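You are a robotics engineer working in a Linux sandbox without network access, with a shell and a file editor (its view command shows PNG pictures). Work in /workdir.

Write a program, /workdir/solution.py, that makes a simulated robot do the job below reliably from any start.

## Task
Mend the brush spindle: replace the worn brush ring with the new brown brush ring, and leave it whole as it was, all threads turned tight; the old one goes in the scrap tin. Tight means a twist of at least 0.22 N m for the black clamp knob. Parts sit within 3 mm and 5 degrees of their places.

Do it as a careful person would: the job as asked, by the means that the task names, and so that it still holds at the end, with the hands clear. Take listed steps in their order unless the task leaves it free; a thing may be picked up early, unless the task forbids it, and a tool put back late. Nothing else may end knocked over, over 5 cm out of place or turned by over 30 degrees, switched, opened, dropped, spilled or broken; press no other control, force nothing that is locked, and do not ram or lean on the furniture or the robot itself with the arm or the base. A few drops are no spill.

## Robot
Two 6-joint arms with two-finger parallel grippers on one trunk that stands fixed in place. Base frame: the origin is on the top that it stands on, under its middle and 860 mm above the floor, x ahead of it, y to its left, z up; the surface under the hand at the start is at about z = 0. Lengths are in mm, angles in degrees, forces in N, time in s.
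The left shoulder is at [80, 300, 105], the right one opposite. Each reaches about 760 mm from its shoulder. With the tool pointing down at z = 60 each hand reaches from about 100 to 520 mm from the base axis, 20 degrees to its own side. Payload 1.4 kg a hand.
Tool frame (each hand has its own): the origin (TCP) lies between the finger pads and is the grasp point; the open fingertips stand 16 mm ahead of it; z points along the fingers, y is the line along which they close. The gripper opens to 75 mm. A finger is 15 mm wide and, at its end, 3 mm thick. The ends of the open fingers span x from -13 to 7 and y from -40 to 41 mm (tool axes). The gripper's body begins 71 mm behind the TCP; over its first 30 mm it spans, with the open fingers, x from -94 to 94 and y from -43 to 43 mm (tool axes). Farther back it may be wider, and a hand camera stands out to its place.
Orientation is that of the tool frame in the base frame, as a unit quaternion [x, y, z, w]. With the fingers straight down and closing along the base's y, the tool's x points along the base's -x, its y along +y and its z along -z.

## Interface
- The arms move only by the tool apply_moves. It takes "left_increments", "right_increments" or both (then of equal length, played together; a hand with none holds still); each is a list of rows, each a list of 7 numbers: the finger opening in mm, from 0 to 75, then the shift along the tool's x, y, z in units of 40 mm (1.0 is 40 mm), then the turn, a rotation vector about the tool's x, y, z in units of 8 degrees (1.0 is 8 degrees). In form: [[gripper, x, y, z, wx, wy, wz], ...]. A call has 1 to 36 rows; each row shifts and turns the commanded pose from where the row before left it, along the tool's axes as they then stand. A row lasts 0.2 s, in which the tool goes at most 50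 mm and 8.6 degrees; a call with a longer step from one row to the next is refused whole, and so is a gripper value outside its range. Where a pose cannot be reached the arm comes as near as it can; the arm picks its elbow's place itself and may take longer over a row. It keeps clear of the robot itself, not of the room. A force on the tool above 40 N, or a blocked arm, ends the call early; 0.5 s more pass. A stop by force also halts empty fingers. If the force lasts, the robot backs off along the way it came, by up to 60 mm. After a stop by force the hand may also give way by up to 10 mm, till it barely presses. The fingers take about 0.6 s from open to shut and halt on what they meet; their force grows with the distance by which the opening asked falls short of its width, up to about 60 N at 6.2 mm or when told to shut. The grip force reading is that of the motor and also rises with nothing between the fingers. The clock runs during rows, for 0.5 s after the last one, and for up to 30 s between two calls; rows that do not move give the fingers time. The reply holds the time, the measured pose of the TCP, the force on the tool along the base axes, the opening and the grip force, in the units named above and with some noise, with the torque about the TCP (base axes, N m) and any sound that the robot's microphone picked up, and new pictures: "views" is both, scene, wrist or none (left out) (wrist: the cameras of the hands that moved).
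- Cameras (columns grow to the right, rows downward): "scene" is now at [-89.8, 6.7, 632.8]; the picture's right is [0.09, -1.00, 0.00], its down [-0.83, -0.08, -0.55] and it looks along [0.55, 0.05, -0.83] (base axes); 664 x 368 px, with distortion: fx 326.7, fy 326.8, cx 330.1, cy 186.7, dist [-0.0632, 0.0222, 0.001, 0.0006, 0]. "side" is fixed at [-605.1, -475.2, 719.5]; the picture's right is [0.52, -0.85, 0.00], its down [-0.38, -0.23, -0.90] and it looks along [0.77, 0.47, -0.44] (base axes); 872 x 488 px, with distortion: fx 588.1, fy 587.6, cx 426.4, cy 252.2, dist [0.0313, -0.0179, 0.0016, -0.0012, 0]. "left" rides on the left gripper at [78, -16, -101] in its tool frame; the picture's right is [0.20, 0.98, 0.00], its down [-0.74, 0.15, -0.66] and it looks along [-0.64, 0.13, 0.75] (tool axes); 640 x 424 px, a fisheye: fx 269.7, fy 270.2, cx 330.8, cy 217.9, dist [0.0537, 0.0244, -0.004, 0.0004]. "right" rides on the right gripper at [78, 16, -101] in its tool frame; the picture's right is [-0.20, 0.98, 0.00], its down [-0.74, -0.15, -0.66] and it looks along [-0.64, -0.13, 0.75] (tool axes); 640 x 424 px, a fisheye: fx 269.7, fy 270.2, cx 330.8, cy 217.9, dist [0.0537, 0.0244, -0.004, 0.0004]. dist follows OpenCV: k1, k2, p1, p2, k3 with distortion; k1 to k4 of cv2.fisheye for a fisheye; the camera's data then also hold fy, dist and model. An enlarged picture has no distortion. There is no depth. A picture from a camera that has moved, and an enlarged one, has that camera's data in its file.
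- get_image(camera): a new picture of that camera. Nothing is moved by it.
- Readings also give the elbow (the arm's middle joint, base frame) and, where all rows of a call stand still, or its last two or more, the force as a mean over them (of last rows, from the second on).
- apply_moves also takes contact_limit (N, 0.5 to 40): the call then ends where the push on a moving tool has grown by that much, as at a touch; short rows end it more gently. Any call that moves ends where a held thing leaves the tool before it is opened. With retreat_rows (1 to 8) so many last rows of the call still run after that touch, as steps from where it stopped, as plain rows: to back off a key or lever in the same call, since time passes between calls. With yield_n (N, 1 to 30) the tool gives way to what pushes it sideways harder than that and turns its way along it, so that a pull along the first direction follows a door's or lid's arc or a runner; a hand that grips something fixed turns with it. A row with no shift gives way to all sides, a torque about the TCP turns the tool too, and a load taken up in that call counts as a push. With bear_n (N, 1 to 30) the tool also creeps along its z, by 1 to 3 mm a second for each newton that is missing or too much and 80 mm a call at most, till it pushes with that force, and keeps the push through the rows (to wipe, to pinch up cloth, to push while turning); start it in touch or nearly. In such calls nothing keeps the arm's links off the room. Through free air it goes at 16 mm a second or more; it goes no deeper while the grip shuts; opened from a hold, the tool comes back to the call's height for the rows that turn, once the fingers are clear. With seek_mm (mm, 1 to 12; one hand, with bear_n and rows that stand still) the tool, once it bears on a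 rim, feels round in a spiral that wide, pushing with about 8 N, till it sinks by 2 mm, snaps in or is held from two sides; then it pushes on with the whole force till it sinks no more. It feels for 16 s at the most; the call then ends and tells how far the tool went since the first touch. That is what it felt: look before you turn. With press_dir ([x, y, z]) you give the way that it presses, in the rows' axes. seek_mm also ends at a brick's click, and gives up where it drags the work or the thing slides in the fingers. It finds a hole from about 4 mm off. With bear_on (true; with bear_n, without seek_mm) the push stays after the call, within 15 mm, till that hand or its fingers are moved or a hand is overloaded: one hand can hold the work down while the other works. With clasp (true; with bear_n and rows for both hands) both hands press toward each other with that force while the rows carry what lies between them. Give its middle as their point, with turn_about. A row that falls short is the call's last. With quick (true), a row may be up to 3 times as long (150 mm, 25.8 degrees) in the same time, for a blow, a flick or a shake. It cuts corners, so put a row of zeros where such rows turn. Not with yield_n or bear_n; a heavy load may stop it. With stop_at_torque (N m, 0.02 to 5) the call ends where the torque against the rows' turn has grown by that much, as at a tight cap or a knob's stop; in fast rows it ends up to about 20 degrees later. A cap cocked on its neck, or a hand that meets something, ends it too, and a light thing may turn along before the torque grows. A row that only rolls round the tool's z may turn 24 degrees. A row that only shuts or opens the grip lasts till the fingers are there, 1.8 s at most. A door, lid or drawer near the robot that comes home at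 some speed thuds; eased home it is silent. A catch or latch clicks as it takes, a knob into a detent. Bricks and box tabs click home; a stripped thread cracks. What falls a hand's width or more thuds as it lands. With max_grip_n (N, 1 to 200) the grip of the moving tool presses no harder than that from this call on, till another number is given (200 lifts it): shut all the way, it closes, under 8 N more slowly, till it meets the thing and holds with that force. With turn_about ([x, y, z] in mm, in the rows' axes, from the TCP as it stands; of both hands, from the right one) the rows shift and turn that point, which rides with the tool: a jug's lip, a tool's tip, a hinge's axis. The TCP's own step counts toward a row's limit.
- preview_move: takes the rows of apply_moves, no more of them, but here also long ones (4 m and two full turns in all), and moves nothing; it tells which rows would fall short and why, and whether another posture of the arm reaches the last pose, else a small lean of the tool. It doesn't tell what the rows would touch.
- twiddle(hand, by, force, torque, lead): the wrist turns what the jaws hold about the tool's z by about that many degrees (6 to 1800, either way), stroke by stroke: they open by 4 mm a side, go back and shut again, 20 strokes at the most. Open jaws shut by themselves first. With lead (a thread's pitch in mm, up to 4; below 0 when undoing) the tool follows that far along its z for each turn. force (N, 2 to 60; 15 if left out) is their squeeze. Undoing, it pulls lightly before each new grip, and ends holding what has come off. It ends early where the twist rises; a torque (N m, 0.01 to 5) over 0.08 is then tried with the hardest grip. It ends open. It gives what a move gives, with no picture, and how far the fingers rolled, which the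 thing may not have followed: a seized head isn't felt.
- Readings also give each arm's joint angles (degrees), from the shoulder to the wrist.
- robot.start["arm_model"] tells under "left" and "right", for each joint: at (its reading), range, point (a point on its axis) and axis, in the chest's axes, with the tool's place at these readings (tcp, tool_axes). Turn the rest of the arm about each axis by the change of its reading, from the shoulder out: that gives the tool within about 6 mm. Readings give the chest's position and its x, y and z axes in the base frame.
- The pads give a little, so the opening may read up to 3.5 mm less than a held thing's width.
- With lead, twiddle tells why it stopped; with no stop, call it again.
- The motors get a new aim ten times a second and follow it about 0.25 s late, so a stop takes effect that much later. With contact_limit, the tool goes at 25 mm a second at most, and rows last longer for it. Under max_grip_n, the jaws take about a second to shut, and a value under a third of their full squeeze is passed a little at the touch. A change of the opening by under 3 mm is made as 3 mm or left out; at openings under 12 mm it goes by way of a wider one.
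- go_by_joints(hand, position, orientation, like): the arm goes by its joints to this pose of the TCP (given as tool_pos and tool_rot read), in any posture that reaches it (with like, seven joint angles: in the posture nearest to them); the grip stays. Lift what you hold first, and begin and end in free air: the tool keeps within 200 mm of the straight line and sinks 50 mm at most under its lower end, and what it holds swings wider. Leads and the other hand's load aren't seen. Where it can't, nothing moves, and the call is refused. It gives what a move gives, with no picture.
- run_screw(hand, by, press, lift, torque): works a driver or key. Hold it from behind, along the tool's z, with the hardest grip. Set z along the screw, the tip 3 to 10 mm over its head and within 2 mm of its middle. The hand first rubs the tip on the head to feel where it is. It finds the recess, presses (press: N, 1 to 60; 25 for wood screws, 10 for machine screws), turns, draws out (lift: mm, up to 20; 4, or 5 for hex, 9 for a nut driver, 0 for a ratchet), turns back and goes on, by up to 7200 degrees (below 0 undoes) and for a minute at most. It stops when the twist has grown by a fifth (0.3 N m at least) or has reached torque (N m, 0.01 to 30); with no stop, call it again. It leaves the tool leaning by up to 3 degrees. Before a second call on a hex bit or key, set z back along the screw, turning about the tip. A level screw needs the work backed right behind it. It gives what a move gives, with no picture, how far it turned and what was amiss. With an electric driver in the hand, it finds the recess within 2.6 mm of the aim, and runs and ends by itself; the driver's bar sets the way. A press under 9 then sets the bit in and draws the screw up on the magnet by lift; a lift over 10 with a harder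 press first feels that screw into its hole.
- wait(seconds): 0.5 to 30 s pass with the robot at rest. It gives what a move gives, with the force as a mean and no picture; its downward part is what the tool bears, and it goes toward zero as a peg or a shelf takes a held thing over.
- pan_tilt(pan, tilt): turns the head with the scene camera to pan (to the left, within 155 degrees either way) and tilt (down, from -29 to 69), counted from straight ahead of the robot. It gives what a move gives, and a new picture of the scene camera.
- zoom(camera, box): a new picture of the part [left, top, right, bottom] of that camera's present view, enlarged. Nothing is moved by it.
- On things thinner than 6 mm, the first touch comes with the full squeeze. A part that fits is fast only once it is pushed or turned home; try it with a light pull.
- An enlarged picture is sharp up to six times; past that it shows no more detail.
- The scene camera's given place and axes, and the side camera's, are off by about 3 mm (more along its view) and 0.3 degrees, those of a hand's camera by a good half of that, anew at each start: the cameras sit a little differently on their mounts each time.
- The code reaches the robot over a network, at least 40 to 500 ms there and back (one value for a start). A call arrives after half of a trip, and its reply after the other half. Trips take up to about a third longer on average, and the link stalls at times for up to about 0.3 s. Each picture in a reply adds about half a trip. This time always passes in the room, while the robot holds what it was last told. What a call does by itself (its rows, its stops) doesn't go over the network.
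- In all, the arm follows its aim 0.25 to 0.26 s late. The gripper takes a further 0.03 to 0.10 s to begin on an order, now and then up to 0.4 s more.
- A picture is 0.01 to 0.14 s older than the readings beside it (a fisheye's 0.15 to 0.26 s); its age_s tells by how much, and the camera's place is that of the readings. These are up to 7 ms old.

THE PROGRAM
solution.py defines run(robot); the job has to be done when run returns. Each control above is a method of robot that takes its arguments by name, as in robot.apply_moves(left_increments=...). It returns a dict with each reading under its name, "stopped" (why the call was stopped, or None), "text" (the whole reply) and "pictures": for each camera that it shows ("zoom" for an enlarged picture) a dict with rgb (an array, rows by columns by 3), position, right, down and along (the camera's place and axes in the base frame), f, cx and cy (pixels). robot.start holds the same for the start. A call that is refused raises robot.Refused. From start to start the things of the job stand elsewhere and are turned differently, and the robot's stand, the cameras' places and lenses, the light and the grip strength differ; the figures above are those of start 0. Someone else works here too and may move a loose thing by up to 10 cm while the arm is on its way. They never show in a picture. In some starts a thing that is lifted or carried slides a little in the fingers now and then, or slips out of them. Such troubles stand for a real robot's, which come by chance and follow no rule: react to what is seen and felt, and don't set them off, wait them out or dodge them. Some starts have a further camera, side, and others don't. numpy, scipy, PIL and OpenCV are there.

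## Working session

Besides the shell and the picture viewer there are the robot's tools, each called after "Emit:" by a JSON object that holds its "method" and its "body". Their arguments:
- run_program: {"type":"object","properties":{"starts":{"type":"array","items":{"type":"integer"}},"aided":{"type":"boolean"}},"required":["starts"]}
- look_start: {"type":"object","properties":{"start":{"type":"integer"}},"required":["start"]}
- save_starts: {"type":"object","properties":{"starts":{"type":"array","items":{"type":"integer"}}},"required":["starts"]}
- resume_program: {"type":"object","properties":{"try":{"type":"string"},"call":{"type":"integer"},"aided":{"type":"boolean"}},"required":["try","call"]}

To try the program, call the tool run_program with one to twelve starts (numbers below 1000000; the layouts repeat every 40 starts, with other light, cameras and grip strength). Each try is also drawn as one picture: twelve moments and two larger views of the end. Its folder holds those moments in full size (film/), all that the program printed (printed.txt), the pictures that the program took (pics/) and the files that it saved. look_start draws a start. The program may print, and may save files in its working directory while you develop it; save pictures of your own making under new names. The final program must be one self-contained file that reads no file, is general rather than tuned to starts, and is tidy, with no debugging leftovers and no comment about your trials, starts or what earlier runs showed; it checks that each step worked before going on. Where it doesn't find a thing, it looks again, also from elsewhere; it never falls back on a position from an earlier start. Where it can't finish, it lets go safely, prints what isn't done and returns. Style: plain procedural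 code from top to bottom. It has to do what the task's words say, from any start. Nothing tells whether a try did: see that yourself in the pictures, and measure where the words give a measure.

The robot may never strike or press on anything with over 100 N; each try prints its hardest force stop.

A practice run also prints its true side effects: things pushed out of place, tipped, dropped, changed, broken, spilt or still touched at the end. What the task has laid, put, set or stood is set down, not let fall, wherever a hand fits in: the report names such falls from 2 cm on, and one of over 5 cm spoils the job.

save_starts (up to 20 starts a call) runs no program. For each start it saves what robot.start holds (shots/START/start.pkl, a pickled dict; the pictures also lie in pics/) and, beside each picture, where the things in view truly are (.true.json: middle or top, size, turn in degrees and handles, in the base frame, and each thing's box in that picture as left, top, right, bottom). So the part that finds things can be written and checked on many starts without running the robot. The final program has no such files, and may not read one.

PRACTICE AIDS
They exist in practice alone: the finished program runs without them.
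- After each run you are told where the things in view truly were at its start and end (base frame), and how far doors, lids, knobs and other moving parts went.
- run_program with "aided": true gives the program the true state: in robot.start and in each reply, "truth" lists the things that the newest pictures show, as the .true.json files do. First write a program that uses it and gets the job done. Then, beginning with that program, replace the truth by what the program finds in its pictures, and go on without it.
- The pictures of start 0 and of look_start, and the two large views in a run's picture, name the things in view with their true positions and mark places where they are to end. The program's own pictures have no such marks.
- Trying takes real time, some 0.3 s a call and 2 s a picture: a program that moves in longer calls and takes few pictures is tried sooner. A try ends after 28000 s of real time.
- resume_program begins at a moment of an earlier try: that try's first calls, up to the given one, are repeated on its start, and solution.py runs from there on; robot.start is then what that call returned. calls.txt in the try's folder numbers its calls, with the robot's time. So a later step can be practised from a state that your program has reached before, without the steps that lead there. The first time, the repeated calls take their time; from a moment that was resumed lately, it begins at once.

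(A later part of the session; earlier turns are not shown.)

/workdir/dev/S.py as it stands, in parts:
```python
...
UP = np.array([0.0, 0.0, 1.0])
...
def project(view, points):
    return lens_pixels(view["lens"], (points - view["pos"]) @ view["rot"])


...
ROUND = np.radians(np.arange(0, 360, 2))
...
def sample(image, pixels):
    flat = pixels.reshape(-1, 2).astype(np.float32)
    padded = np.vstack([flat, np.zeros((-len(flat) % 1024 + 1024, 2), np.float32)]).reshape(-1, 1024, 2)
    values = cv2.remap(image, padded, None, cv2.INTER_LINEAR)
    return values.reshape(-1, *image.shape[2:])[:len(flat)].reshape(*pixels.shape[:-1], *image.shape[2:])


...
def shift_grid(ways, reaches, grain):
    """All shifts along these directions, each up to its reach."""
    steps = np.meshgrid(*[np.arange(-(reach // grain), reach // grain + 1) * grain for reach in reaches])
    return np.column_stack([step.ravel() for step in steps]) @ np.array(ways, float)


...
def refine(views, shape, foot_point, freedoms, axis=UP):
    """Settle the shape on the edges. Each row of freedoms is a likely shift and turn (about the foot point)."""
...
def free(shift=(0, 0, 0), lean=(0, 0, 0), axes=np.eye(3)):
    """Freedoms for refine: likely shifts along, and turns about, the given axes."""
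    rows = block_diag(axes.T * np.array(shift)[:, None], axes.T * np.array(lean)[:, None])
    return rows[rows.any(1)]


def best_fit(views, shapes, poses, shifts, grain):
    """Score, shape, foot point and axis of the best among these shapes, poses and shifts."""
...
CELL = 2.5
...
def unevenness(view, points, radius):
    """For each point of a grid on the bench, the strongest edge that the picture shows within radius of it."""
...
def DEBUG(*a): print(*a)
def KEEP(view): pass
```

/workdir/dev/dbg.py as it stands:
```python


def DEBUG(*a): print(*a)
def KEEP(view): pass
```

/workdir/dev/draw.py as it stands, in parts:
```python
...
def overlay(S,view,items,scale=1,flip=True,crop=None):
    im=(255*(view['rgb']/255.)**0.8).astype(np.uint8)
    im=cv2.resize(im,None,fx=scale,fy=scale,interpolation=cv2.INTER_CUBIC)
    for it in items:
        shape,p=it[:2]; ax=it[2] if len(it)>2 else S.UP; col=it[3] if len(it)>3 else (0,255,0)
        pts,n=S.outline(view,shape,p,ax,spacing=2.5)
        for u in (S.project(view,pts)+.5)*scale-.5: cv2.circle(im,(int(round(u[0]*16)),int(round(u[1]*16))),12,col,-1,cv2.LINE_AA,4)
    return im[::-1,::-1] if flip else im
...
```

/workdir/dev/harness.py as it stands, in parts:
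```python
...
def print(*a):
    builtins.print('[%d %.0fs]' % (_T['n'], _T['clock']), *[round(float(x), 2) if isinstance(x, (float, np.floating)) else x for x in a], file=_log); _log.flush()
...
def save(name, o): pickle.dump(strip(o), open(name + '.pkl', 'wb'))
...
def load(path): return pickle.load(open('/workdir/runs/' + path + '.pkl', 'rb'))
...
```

```bash
cd /workdir && ls -la src dev/*.py && wc -l src/*.py
cat > dev/t_tin.py <<'E'
import sys,pickle,time; sys.path[:0]=['dev']
import S, draw
from S import *
np.set_printoptions(precision=2,suppress=True,linewidth=200)
S.DEBUG=lambda *a: None
REC=pickle.load(open('runs/010_start11/rec.pkl','rb'))
def tins(half,c,edges,yaw=0,foot=1):
    a=np.abs((ROUND-np.radians(yaw)+np.pi/4)%(np.pi/2)-np.pi/4); k=half-c
    flat=half/np.cos(a); m=k*(np.cos(a)+np.sin(a)); corner=m+np.sqrt(np.maximum(m*m-2*k*k+c*c,0))
    return [(np.where(half*np.tan(a)<k,flat,corner),foot,28.,edges)]
v=REC[41]['zoom']; v['load']=None
for half in (60.5,61.5,62.5):
  for c in (10,13,16):
    out=[]
    for yaw in (0,0.7,-0.7):
        sh=tins(half,c,'t',yaw); _,_,p,_=best_fit([v],[sh],[(np.array([340,225,0.]),UP)],shift_grid(np.eye(3),(6,6,0),1),1.0)
        p,a,s=refine([v],sh,p,free((2,2,1))); out.append((round(s,2),yaw,p))
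    print(half,c,max(out,key=lambda x:x[0]))
ims=[draw.overlay(S,v,[(tins(62.5,13,'tb',0),np.array([340,225,-1.]))],1.3)]
arms=pickle.load(open('runs/009_start11/arms.pkl','rb'))
for h,i in (('right',1),('right',2),('left',2)):
    a=arms[h]; a['level']=np.eye(3); w=a['views'][i]; w['load']=None
    pts=np.stack(np.meshgrid(np.arange(60,520,CELL),np.arange(-380,300,CELL),[2.0],indexing='ij'),-1)[:,:,0]
    u=unevenness(w,pts,3); u2=unevenness(w,pts,40)
    top=sample(w['rgb'],project(w,pts))
    g=lambda x:np.dstack([np.clip(x*1000,0,255)]*3).astype(np.uint8)
    im=np.vstack([top[::-1,::-1],g(u)[::-1,::-1],g(u2)[::-1,::-1]]); ims.append(cv2.resize(im,None,fx=1.5,fy=1.5))
    print(np.sort(u2.ravel())[[0,300,1000,3000]])
import PIL.Image as I
H=max(i.shape[0] for i in ims); I.fromarray(np.hstack([np.pad(i,((0,H-i.shape[0]),(0,0),(0,0))) for i in ims])).save('view/a.png')
E
python3 dev/t_tin.py
```

```text
-rw-r--r-- 1 agent agent 56760 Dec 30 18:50 dev/S.py
-rw-r--r-- 1 agent agent  4520 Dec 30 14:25 dev/ba.py
-rw-r--r-- 1 agent agent    48 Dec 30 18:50 dev/dbg.py
-rw-r--r-- 1 agent agent   987 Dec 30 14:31 dev/draw.py
-rw-r--r-- 1 agent agent   657 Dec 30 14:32 dev/e1.py
-rw-r--r-- 1 agent agent  1399 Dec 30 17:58 dev/e2.py
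-rw-r--r-- 1 agent agent  5605 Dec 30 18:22 dev/e3.py
-rw-r--r-- 1 agent agent  1932 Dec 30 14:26 dev/errfit.py
-rw-r--r-- 1 agent agent  2372 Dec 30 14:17 dev/exp_head.py
-rw-r--r-- 1 agent agent  1147 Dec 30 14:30 dev/fing.py
-rw-r--r-- 1 agent agent  3283 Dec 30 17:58 dev/harness.py
-rw-r--r-- 1 agent agent  1892 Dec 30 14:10 dev/kin.py
-rw-r--r-- 1 agent agent  1324 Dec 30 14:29 dev/meas.py
-rw-r--r-- 1 agent agent   882 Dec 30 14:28 dev/t_cal.py
-rw-r--r-- 1 agent agent  1142 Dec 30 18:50 dev/t_find.py
-rw-r--r-- 1 agent agent  1874 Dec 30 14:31 dev/t_fit.py
-rw-r--r-- 1 agent agent  1751 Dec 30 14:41 dev/t_model.py
-rw-r--r-- 1 agent agent  1271 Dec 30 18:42 dev/t_plane.py
-rw-r--r-- 1 agent agent  1295 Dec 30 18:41 dev/t_prof.py
-rw-r--r-- 1 agent agent  2162 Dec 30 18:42 dev/t_prof2.py
-rw-r--r-- 1 agent agent  1198 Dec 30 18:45 dev/t_prof3.py
-rw-r--r-- 1 agent agent  2268 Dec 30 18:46 dev/t_prof4.py
-rw-r--r-- 1 agent agent  1379 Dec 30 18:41 dev/t_reach.py
-rw-r--r-- 1 agent agent   761 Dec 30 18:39 dev/v1.py
-rw-r--r-- 1 agent agent   541 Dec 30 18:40 dev/v2.py

src:
total 76
drwxr-xr-x  2 agent agent  4096 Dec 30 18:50 .
drwxr-xr-x 10 agent agent  4096 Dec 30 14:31 ..
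-rw-r--r--  1 agent agent 16214 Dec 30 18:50 a_kin.py
-rw-r--r--  1 agent agent 12405 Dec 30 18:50 b_see.py
-rw-r--r--  1 agent agent  5037 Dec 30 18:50 c_move.py
-rw-r--r--  1 agent agent 10624 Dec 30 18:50 d_bench.py
-rw-r--r--  1 agent agent 12432 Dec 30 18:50 e_job.py
  346 src/a_kin.py
  220 src/b_see.py
  115 src/c_move.py
  209 src/d_bench.py
  287 src/e_job.py
 1177 total
60.5 10 (np.float64(0.61), 0.7, array([338.32, 224.07,  -1.08]))
60.5 13 (np.float64(0.58), 0.7, array([338.22, 224.02,  -0.8 ]))
60.5 16 (np.float64(0.58), 0.7, array([338.21, 224.  ,  -0.76]))
61.5 10 (np.float64(0.54), 0.7, array([336.61, 225.17,  -0.33]))
61.5 13 (np.float64(0.56), 0.7, array([336.54, 225.17,  -0.17]))
61.5 16 (np.float64(0.56), 0.7, array([336.56, 225.07,  -0.17]))
62.5 10 (np.float64(0.38), 0.7, array([335.95, 224.8 ,  -2.11]))
62.5 13 (np.float64(0.4), 0.7, array([335.65, 224.59,  -1.14]))
62.5 16 (np.float64(0.4), 0, array([336.11, 224.7 ,  -1.95]))
[0.01 0.04 0.05 0.06]
[0.02 0.04 0.04 0.06]
[0.02 0.04 0.04 0.05]
```

View /workdir/view/a.png

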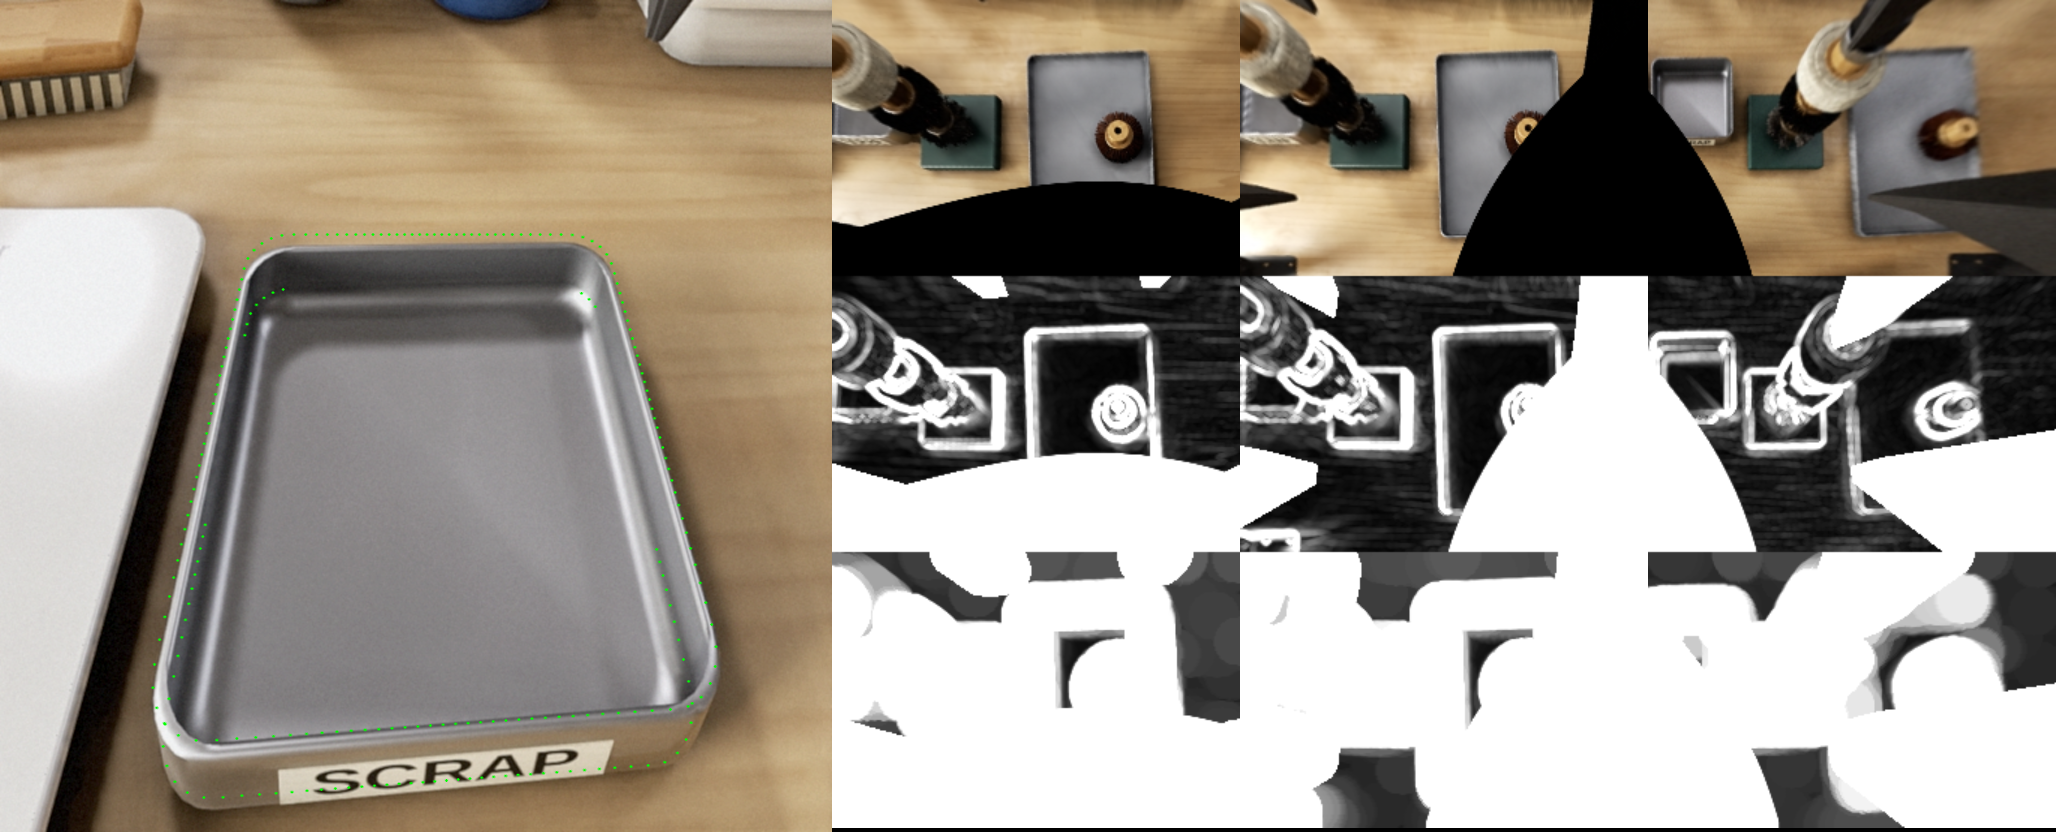

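```bash
cd /workdir; ls; ls src dev; wc -l src/*.py; cat dev/build.sh
```

```text
__pycache__
dev
pics
runs
shots
solution.py
src
start0
view
dev:
S.py
ba.py
build.sh
cal005.pkl
dbg.py
draw.py
e1.py
e2.py
e3.py
errfit.py
exp_head.py
fing.py
harness.py
kin.py
meas.py
t_cal.py
t_find.py
t_fit.py
t_model.py
t_plane.py
t_prof.py
t_prof2.py
t_prof3.py
t_prof4.py
t_reach.py
t_tin.py
v1.py
v2.py

src:
a_kin.py
b_see.py
c_move.py
d_bench.py
e_job.py
  346 src/a_kin.py
  220 src/b_see.py
  115 src/c_move.py
  209 src/d_bench.py
  287 src/e_job.py
 1177 total
#!/bin/bash
# builds dev/S.py (library for offline tests) and solution.py (library + optional extra files)
cd /workdir; cat src/*.py dev/dbg.py > dev/S.py; cat dev/S.py "$@" > solution.py; python3 -m py_compile solution.py
```

```bash
cd /workdir; cat src/a_kin.py
```

```text
"""Replace the worn brush ring on the polisher spindle.

Each arm first calibrates itself from the pictures of its hand camera. The parts then come off
the spindle one by one and go back in the reverse order, with the new ring at the bottom.
Lengths are in mm, angles in degrees unless a name says otherwise.
"""
import cv2
import numpy as np
from scipy.linalg import block_diag
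from scipy.optimize import least_squares
from scipy.spatial import ConvexHull, cKDTree
from scipy.spatial.transform import Rotation

UP = np.array([0.0, 0.0, 1.0])
FLAT = np.array([1.0, 1.0, 0.0])
JOINTS = [0, 1, 3, 4, 5, 6]


# ---------------------------------------------------------------- geometry and kinematics

def turn(vector):
    """Rotation matrix of a rotation vector in degrees."""
    return Rotation.from_rotvec(vector, degrees=True).as_matrix()


def turn_between(start, end):
    """Rotation vector in degrees, in base axes, that takes one orientation to the other."""
    return Rotation.from_matrix(end @ start.T).as_rotvec(degrees=True)


def unit(v):
    return v / np.maximum(np.linalg.norm(v, axis=-1, keepdims=True), 1e-12)


def righting(axis):
    """The smallest rotation that makes this axis point up."""
    return turn(np.degrees(np.arccos(np.clip(axis[2], -1, 1))) * unit(np.cross(axis, UP)))


def heading(azimuth):
    return np.array([np.cos(np.radians(azimuth)), np.sin(np.radians(azimuth)), 0.0])


def hand_axes(azimuth, tilt, roll=0.0):
    """Fingers pointing down, leant forward by tilt along azimuth, and rolled about themselves."""
    return turn(azimuth * UP) @ turn([0, -tilt, 0]) @ np.diag([-1.0, 1.0, -1.0]) @ turn(roll * UP)


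def squared_up(axes):
    u, _, v = np.linalg.svd(axes)
    return u @ v


def cross_matrices(v):
    return np.cross(np.eye(3), v[..., None, :])


def chain(arm, q):
    """Joint axes, points on them and the tool pose for the joint angles q."""
    rot, shift = np.eye(3), arm["chest"]
    steps = turn(arm["axes"] * (q - arm["zero"])[:, None])
    axes, points = np.empty((6, 3)), np.empty((6, 3))
    for j, (axis, point, step) in enumerate(zip(arm["axes"], arm["points"], steps)):
        axes[j], points[j] = rot @ axis, rot @ point + shift
        shift = shift + rot @ (point - step @ point)
        rot = rot @ step
    return axes, points, rot @ arm["tcp"] + shift, rot @ arm["tool"]


def jacobian(axes, points, at):
    """Shift of the point `at` and turn of the hand for one degree of each joint."""
    return np.vstack([np.radians(np.cross(axes, at - points)).T, axes.T])


def joint_loads(arm, q):
    """Rough torque of the arm's own weight on each joint, in N m."""
    axes, points, tcp, _ = chain(arm, q)
    lumps = [(1, 1.2, (points[1] + points[2]) / 2), (2, 1.0, (points[2] + points[3]) / 2),
             (3, 0.5, points[4]), (4, 0.4, points[5]), (5, 0.7, (points[5] + tcp) / 2)]
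    loads = np.zeros(6)
    for link, mass, centre in lumps:
        arms = np.cross(centre - points[:link + 1], -0.00981 * mass * UP)
        loads[:link + 1] += (arms * axes[:link + 1]).sum(1)
    return loads


def true_chain(arm, q, play):
    """Like chain, but as the arm truly stands at the readings q."""
    axes, points, tcp, rot = chain(arm, q + arm["offset"] + (USUAL_FLEX + arm["flex"]) * joint_loads(arm, q) + play)
    level, shift = arm["level"], arm["shift"]
    return axes @ level.T, points @ level.T + shift, level @ tcp + shift, level @ rot


def true_pose(arm, q, pos, rot, play):
    """Where the hand truly is when it reads (q, pos, rot)."""
    _, _, pos0, rot0 = chain(arm, q)
    _, _, pos1, rot1 = true_chain(arm, q, play)
    change = rot1 @ rot0.T
    return pos1 + change @ (pos - pos0), change @ rot


def solve_joints(arm, pos, rot):
    """Joint readings that put the hand truly at this pose, and how far they fall short."""
    q = np.array([arm["axes"][0][2] * azimuth_to(arm, pos), 10.0, 100.0, 40.0, 90.0, 0.0])
    weight = np.array([1.0, 1.0, 1.0, 3.0, 3.0, 3.0])
    for _ in range(40):
        axes, points, now, now_rot = true_chain(arm, q, arm["play"])
        error = weight * np.r_[pos - now, turn_between(now_rot, rot)]
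        jac = weight[:, None] * jacobian(axes, points, now)
        step = np.linalg.solve(jac.T @ jac + 0.01 * np.eye(6), jac.T @ error)
        before, q = q, np.clip(q + step / max(1.0, np.abs(step).max() / 20), *arm["limits"])
        if np.abs(q - before).max() < 0.002:
            break
    return q, np.linalg.norm(error)


def azimuth_to(arm, pos):
    way = pos[:2] - arm["foot"][:2]
    return np.degrees(np.arctan2(way[1], way[0]))


def read_pose(reply, hand):
    q = np.array(reply[hand + "_joint angles"], float)[JOINTS]
    return q, np.array(reply[hand + "_tool_pos"], float), Rotation.from_quat(reply[hand + "_tool_rot"]).as_matrix()


def opening(arm):
    return arm["reply"][arm["hand"] + "_gripper_width"]


def new_arm(start, hand):
    """Everything that is known about one arm; calibration fills in the errors."""
    model, lens = start["arm_model"][hand], start["pictures"][hand]
    _, pos, rot = read_pose(start, hand)
    chest = np.array(start["chest position"], float)
    points = np.array(model["point"], float)[JOINTS]
    tool = squared_up(np.array(model["tool_axes"], float).T)
    return {
        "hand": hand, "chest": chest, "foot": (chest + points[0]) * FLAT, "points": points,
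        "axes": unit(np.array(model["axis"], float)[JOINTS]), "zero": np.array(model["at"], float)[JOINTS],
        "limits": np.array(model["range"], float)[JOINTS].T, "tcp": np.array(model["tcp"], float), "tool": tool,
        "lens": {key: lens[key] for key in ("f", "fy", "cx", "cy", "dist", "model")},
        "size": lens["rgb"].shape[1::-1], "eye": rot.T @ (lens["position"] - pos), "eye_rot": tool.T @ picture_axes(lens),
        "offset": np.zeros(6), "flex": np.zeros(6), "mount": np.zeros(6), "play": np.zeros(6),
        "level": np.eye(3), "shift": np.zeros(3), "views": [], "map": None,
        "aim": (pos, rot), "reply": start, "grip": 75.0, "load": None,
    }


# ---------------------------------------------------------------- cameras

def picture_axes(picture):
    return squared_up(np.array([picture["right"], picture["down"], picture["along"]], float).T)


def lens_pixels(lens, local):
    """Pixels of points given in the camera's own axes."""
    x, y, z = local[..., 0], local[..., 1], local[..., 2]
    if lens.get("model") == "fisheye":
        radius = np.maximum(np.hypot(x, y), 1e-9)
        angle = np.arctan2(radius, z)
        scale = angle * np.polyval(np.r_[lens["dist"][::-1], 1], angle ** 2) / radius
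    else:
        scale = 1 / np.maximum(z, 1e-3)
    return np.stack([lens["f"] * x * scale + lens["cx"], lens.get("fy", lens["f"]) * y * scale + lens["cy"]], -1)


def lens_rays(lens, pixels):
    """Unit rays, in the camera's own axes, through these pixels."""
    flat = (pixels - [lens["cx"], lens["cy"]]) / [lens["f"], lens.get("fy", lens["f"])]
    if lens.get("model") != "fisheye":
        return unit(np.concatenate([flat, np.ones_like(flat[..., :1])], -1))
    angles = np.linspace(0, 1.7, 2000)
    angle = np.interp(np.linalg.norm(flat, axis=-1), angles * np.polyval(np.r_[lens["dist"][::-1], 1], angles ** 2), angles)
    return np.concatenate([unit(flat) * np.sin(angle)[..., None], np.cos(angle)[..., None]], -1)


def project(view, points):
    return lens_pixels(view["lens"], (points - view["pos"]) @ view["rot"])


def place_view(arm, view):
    """Work out the true place of the camera, and of the hand, for a picture of this arm."""
    pos, rot = true_pose(arm, view["q"], view["read_pos"], view["read_rot"], view["play"])
    view["pos"], view["rot"] = pos + rot @ arm["mount"][:3], rot @ turn(arm["mount"][3:])
    view["tool_rot"] = rot @ arm["eye_rot"].T
    view["tool_pos"] = pos - view["tool_rot"] @ arm["eye"]
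    return view


def new_view(arm, picture):
    lens = {key: picture[key] for key in ("f", "fy", "cx", "cy", "dist", "model") if key in picture}
    return place_view(arm, {
        "rgb": picture["rgb"], "lens": lens, "q": read_pose(arm["reply"], arm["hand"])[0], "play": arm["play"].copy(),
        "read_pos": np.array(picture["position"], float), "read_rot": picture_axes(picture),
        "opening": opening(arm), "load": arm["load"] and (arm["load"]["shapes"][0], *arm["load"]["in_hand"])})


# ---------------------------------------------------------------- self-calibration

PLAY = np.array([0.15, 0.06, 0.07, 0.07, 0.07, 0.07])
SPREAD = np.r_[[0.3, 0.5, 0.5, 3.0, 3.0, 3.0], [0.01, 0.03, 0.04, 0.15, 0.15, 0.15], [2.0] * 3, [0.2] * 3]
USUAL_FLEX = np.array([0.0, 0.04, 0.03, 0.2, 0.2, 0.2])


def add_features(view):
    grey = cv2.cvtColor(view["rgb"], cv2.COLOR_RGB2GRAY)
    keys, view["marks"] = cv2.SIFT_create(contrastThreshold=0.015, enable_precise_upscale=True).detectAndCompute(grey, None)
    view["pixels"] = np.array([key.pt for key in keys]).reshape(-1, 2)
    view["rays"] = lens_rays(view["lens"], view["pixels"])


def match_views(a, b, slack):
    """Pairs of features that look alike and fit the two cameras' places within slack (radians)."""
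    pairs = cv2.BFMatcher().knnMatch(a["marks"], b["marks"], k=2)
    pairs = np.array([(m.queryIdx, m.trainIdx) for m, n in pairs if m.distance < 0.75 * n.distance], int).reshape(-1, 2)
    ray_a, ray_b = a["rays"][pairs[:, 0]] @ a["rot"].T, b["rays"][pairs[:, 1]] @ b["rot"].T
    riding = np.linalg.norm(a["pixels"][pairs[:, 0]] - b["pixels"][pairs[:, 1]], axis=1) < 3
    off_plane = np.abs((ray_a * np.cross(unit(a["pos"] - b["pos"]), ray_b)).sum(1))
    return pairs[(off_plane < slack) & ~riding]


def find_landmarks(views, slack):
    """Chain the matches into landmarks: their places, and their sightings (view, feature, landmark)."""
    parent = {}

    def root(key):
        while parent.setdefault(key, key) != key:
            key = parent[key]
        return key

    for i, a in enumerate(views):
        for j, b in enumerate(views[:i]):
            for m, n in match_views(a, b, slack):
                parent[root((i, m))] = root((j, n))
    tracks = {}
    for key in list(parent):
        tracks.setdefault(root(key), []).append(key)
    places, sightings = [], []
    for track in tracks.values():
        if len(track) < 3 or len({i for i, _ in track}) < len(track):
            continue
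        eyes = np.array([views[i]["pos"] for i, _ in track])
        rays = np.array([views[i]["rot"] @ views[i]["rays"][m] for i, m in track])
        across = np.eye(3) - rays[:, :, None] * rays[:, None, :]
        place = np.linalg.solve(across.sum(0) + 1e-9 * np.eye(3), np.einsum("nij,nj->i", across, eyes))
        distance = np.linalg.norm(place - eyes, axis=1)
        miss = np.linalg.norm(unit(place - eyes) - rays, axis=1)
        if np.ptp(eyes, axis=0).max() > 50 and miss.max() < slack and 120 < distance.min() < 3000:
            sightings += [(i, m, len(places)) for i, m in track]
            places.append(place)
    return np.array(places).reshape(-1, 3), np.array(sightings, int).reshape(-1, 3)


def sighting_terms(places, eyes, rays, focal, scatter):
    """Robustly weighted misses in pixels, their derivatives by landmark and by camera, and the plain misses."""
    distance = np.linalg.norm(places - eyes, axis=1)[:, None]
    sight = (places - eyes) / distance
    miss = focal * (sight - rays)
    size = np.linalg.norm(miss, axis=1)
    weight = (1 / 0.3 / np.sqrt(1 + (size / scatter) ** 2))[:, None, None]
    by_place = weight * focal * (np.eye(3) - sight[:, :, None] * sight[:, None, :]) / distance[:, :, None]
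    by_camera = np.concatenate([-by_place, weight * np.radians(focal) * cross_matrices(rays)], 2)
    return weight[:, 0] * miss, by_place, by_camera, size


def view_jacobian(arm, view):
    axes, points, _, _ = true_chain(arm, view["q"], view["play"])
    return jacobian(axes, points, view["pos"])


def calibrate(arm, slack):
    """Bundle adjustment of joint offsets, joint flex, camera mount, play and landmarks; gives the misses."""
    views = arm["views"]
    places, sightings = find_landmarks(views, slack)
    if len(places) < 40:
        return None
    count, (seen_in, _, seen) = len(views), sightings.T
    local = np.array([views[i]["rays"][m] for i, m, _ in sightings])
    prior = 1 / np.r_[SPREAD, np.tile(PLAY, count)] ** 2
    for round_ in range(25):
        eyes, rots = np.array([v["pos"] for v in views]), np.array([v["rot"] for v in views])
        rays = np.einsum("nij,nj->ni", rots[seen_in], local)
        scatter = max(0.4, 150 * slack * 0.7 ** round_)
        miss, by_place, by_camera, size = sighting_terms(places[seen], eyes[seen_in], rays, arm["lens"]["f"], scatter)
        place_h, place_g = np.tile(1e-5 * np.eye(3), (len(places), 1, 1)), np.zeros((len(places), 3))
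        camera_h, camera_g = np.zeros((count, 6, 6)), np.zeros((count, 6))
        for jac, hessian, gradient, index in ((by_place, place_h, place_g, seen), (by_camera, camera_h, camera_g, seen_in)):
            np.add.at(hessian, index, jac.transpose(0, 2, 1) @ jac)
            np.add.at(gradient, index, np.einsum("nij,ni->nj", jac, miss))
        link = np.zeros((count, 6, len(places), 3))
        link[seen_in, :, seen, :] = by_camera.transpose(0, 2, 1) @ by_place
        link = link.reshape(6 * count, -1, 3)
        place_inverse = np.linalg.inv(place_h)
        carried = np.einsum("axi,xij->axj", link, place_inverse).reshape(6 * count, -1)
        hessian = block_diag(*camera_h) - carried @ link.reshape(6 * count, -1).T
        gradient = camera_g.ravel() - carried @ place_g.ravel()
        jacs = [view_jacobian(arm, v) for v in views]
        shared = [np.hstack([j, j * joint_loads(arm, v["q"]), block_diag(v["rot"], v["rot"])]) for j, v in zip(jacs, views)]
        effect = np.hstack([np.vstack(shared), block_diag(*jacs)])
        errors = np.concatenate([arm["offset"], arm["flex"], arm["mount"]] + [v["play"] for v in views])
        step = -np.linalg.solve(effect.T @ hessian @ effect + np.diag(prior), effect.T @ gradient + prior * errors)
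        places = places - np.einsum("xij,xj->xi", place_inverse, place_g + np.einsum("axi,a->xi", link, effect @ step))
        arm["offset"], arm["flex"], arm["mount"], *plays = (errors + step).reshape(-1, 6)
        for view, play in zip(views, plays):
            view["play"] = play
            place_view(arm, view)
    good = (size < 0.8) & (np.bincount(seen, size < 0.8)[seen] >= 3)
    arm["map"] = {"places": places[seen[good]], "marks": np.array([views[i]["marks"][m] for i, m, _ in sightings[good]])}
    return size


def rebase(arm, old, new, axis=UP):
    """Shift and level the calibrated frame, which the pictures alone leave open: old goes to new, axis goes up."""
    level = righting(axis)
    shift = new - level @ old
    arm["level"], arm["shift"] = level @ arm["level"], level @ arm["shift"] + shift
    arm["foot"] = (level @ arm["foot"] + shift) * FLAT
    arm["map"]["places"] = arm["map"]["places"] @ level.T + shift
    for view in arm["views"]:
        place_view(arm, view)


def fix_on_map(arm, view):
    """Find the joints' present play from the landmarks that this picture shows."""
    add_features(view)
    places, marks = arm["map"]["places"], arm["map"]["marks"]
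    near = cKDTree(project(view, places)).query_ball_point(view["pixels"], 6.0)
    pairs = []
    for feature, options in enumerate(near):
        if options:
            unlike = np.linalg.norm(marks[options] - view["marks"][feature], axis=1)
            if unlike.min() < 230:
                pairs.append((feature, options[unlike.argmin()]))
    if len(pairs) < 15:
        return 0
    features, landmarks = np.array(pairs).T
    for scatter in (3, 2, 1, 0.6, 0.4, 0.4, 0.4):
        rays = view["rays"][features] @ view["rot"].T
        miss, _, by_camera, size = sighting_terms(places[landmarks], view["pos"], rays, arm["lens"]["f"], scatter)
        jac = by_camera.reshape(-1, 6) @ view_jacobian(arm, view)
        prior = 1 / (2 * PLAY) ** 2
        view["play"] = view["play"] - np.linalg.solve(jac.T @ jac + np.diag(prior), jac.T @ miss.ravel() + prior * view["play"])
        place_view(arm, view)
    arm["play"] = view["play"].copy()
    return int((size < 0.8).sum())
```

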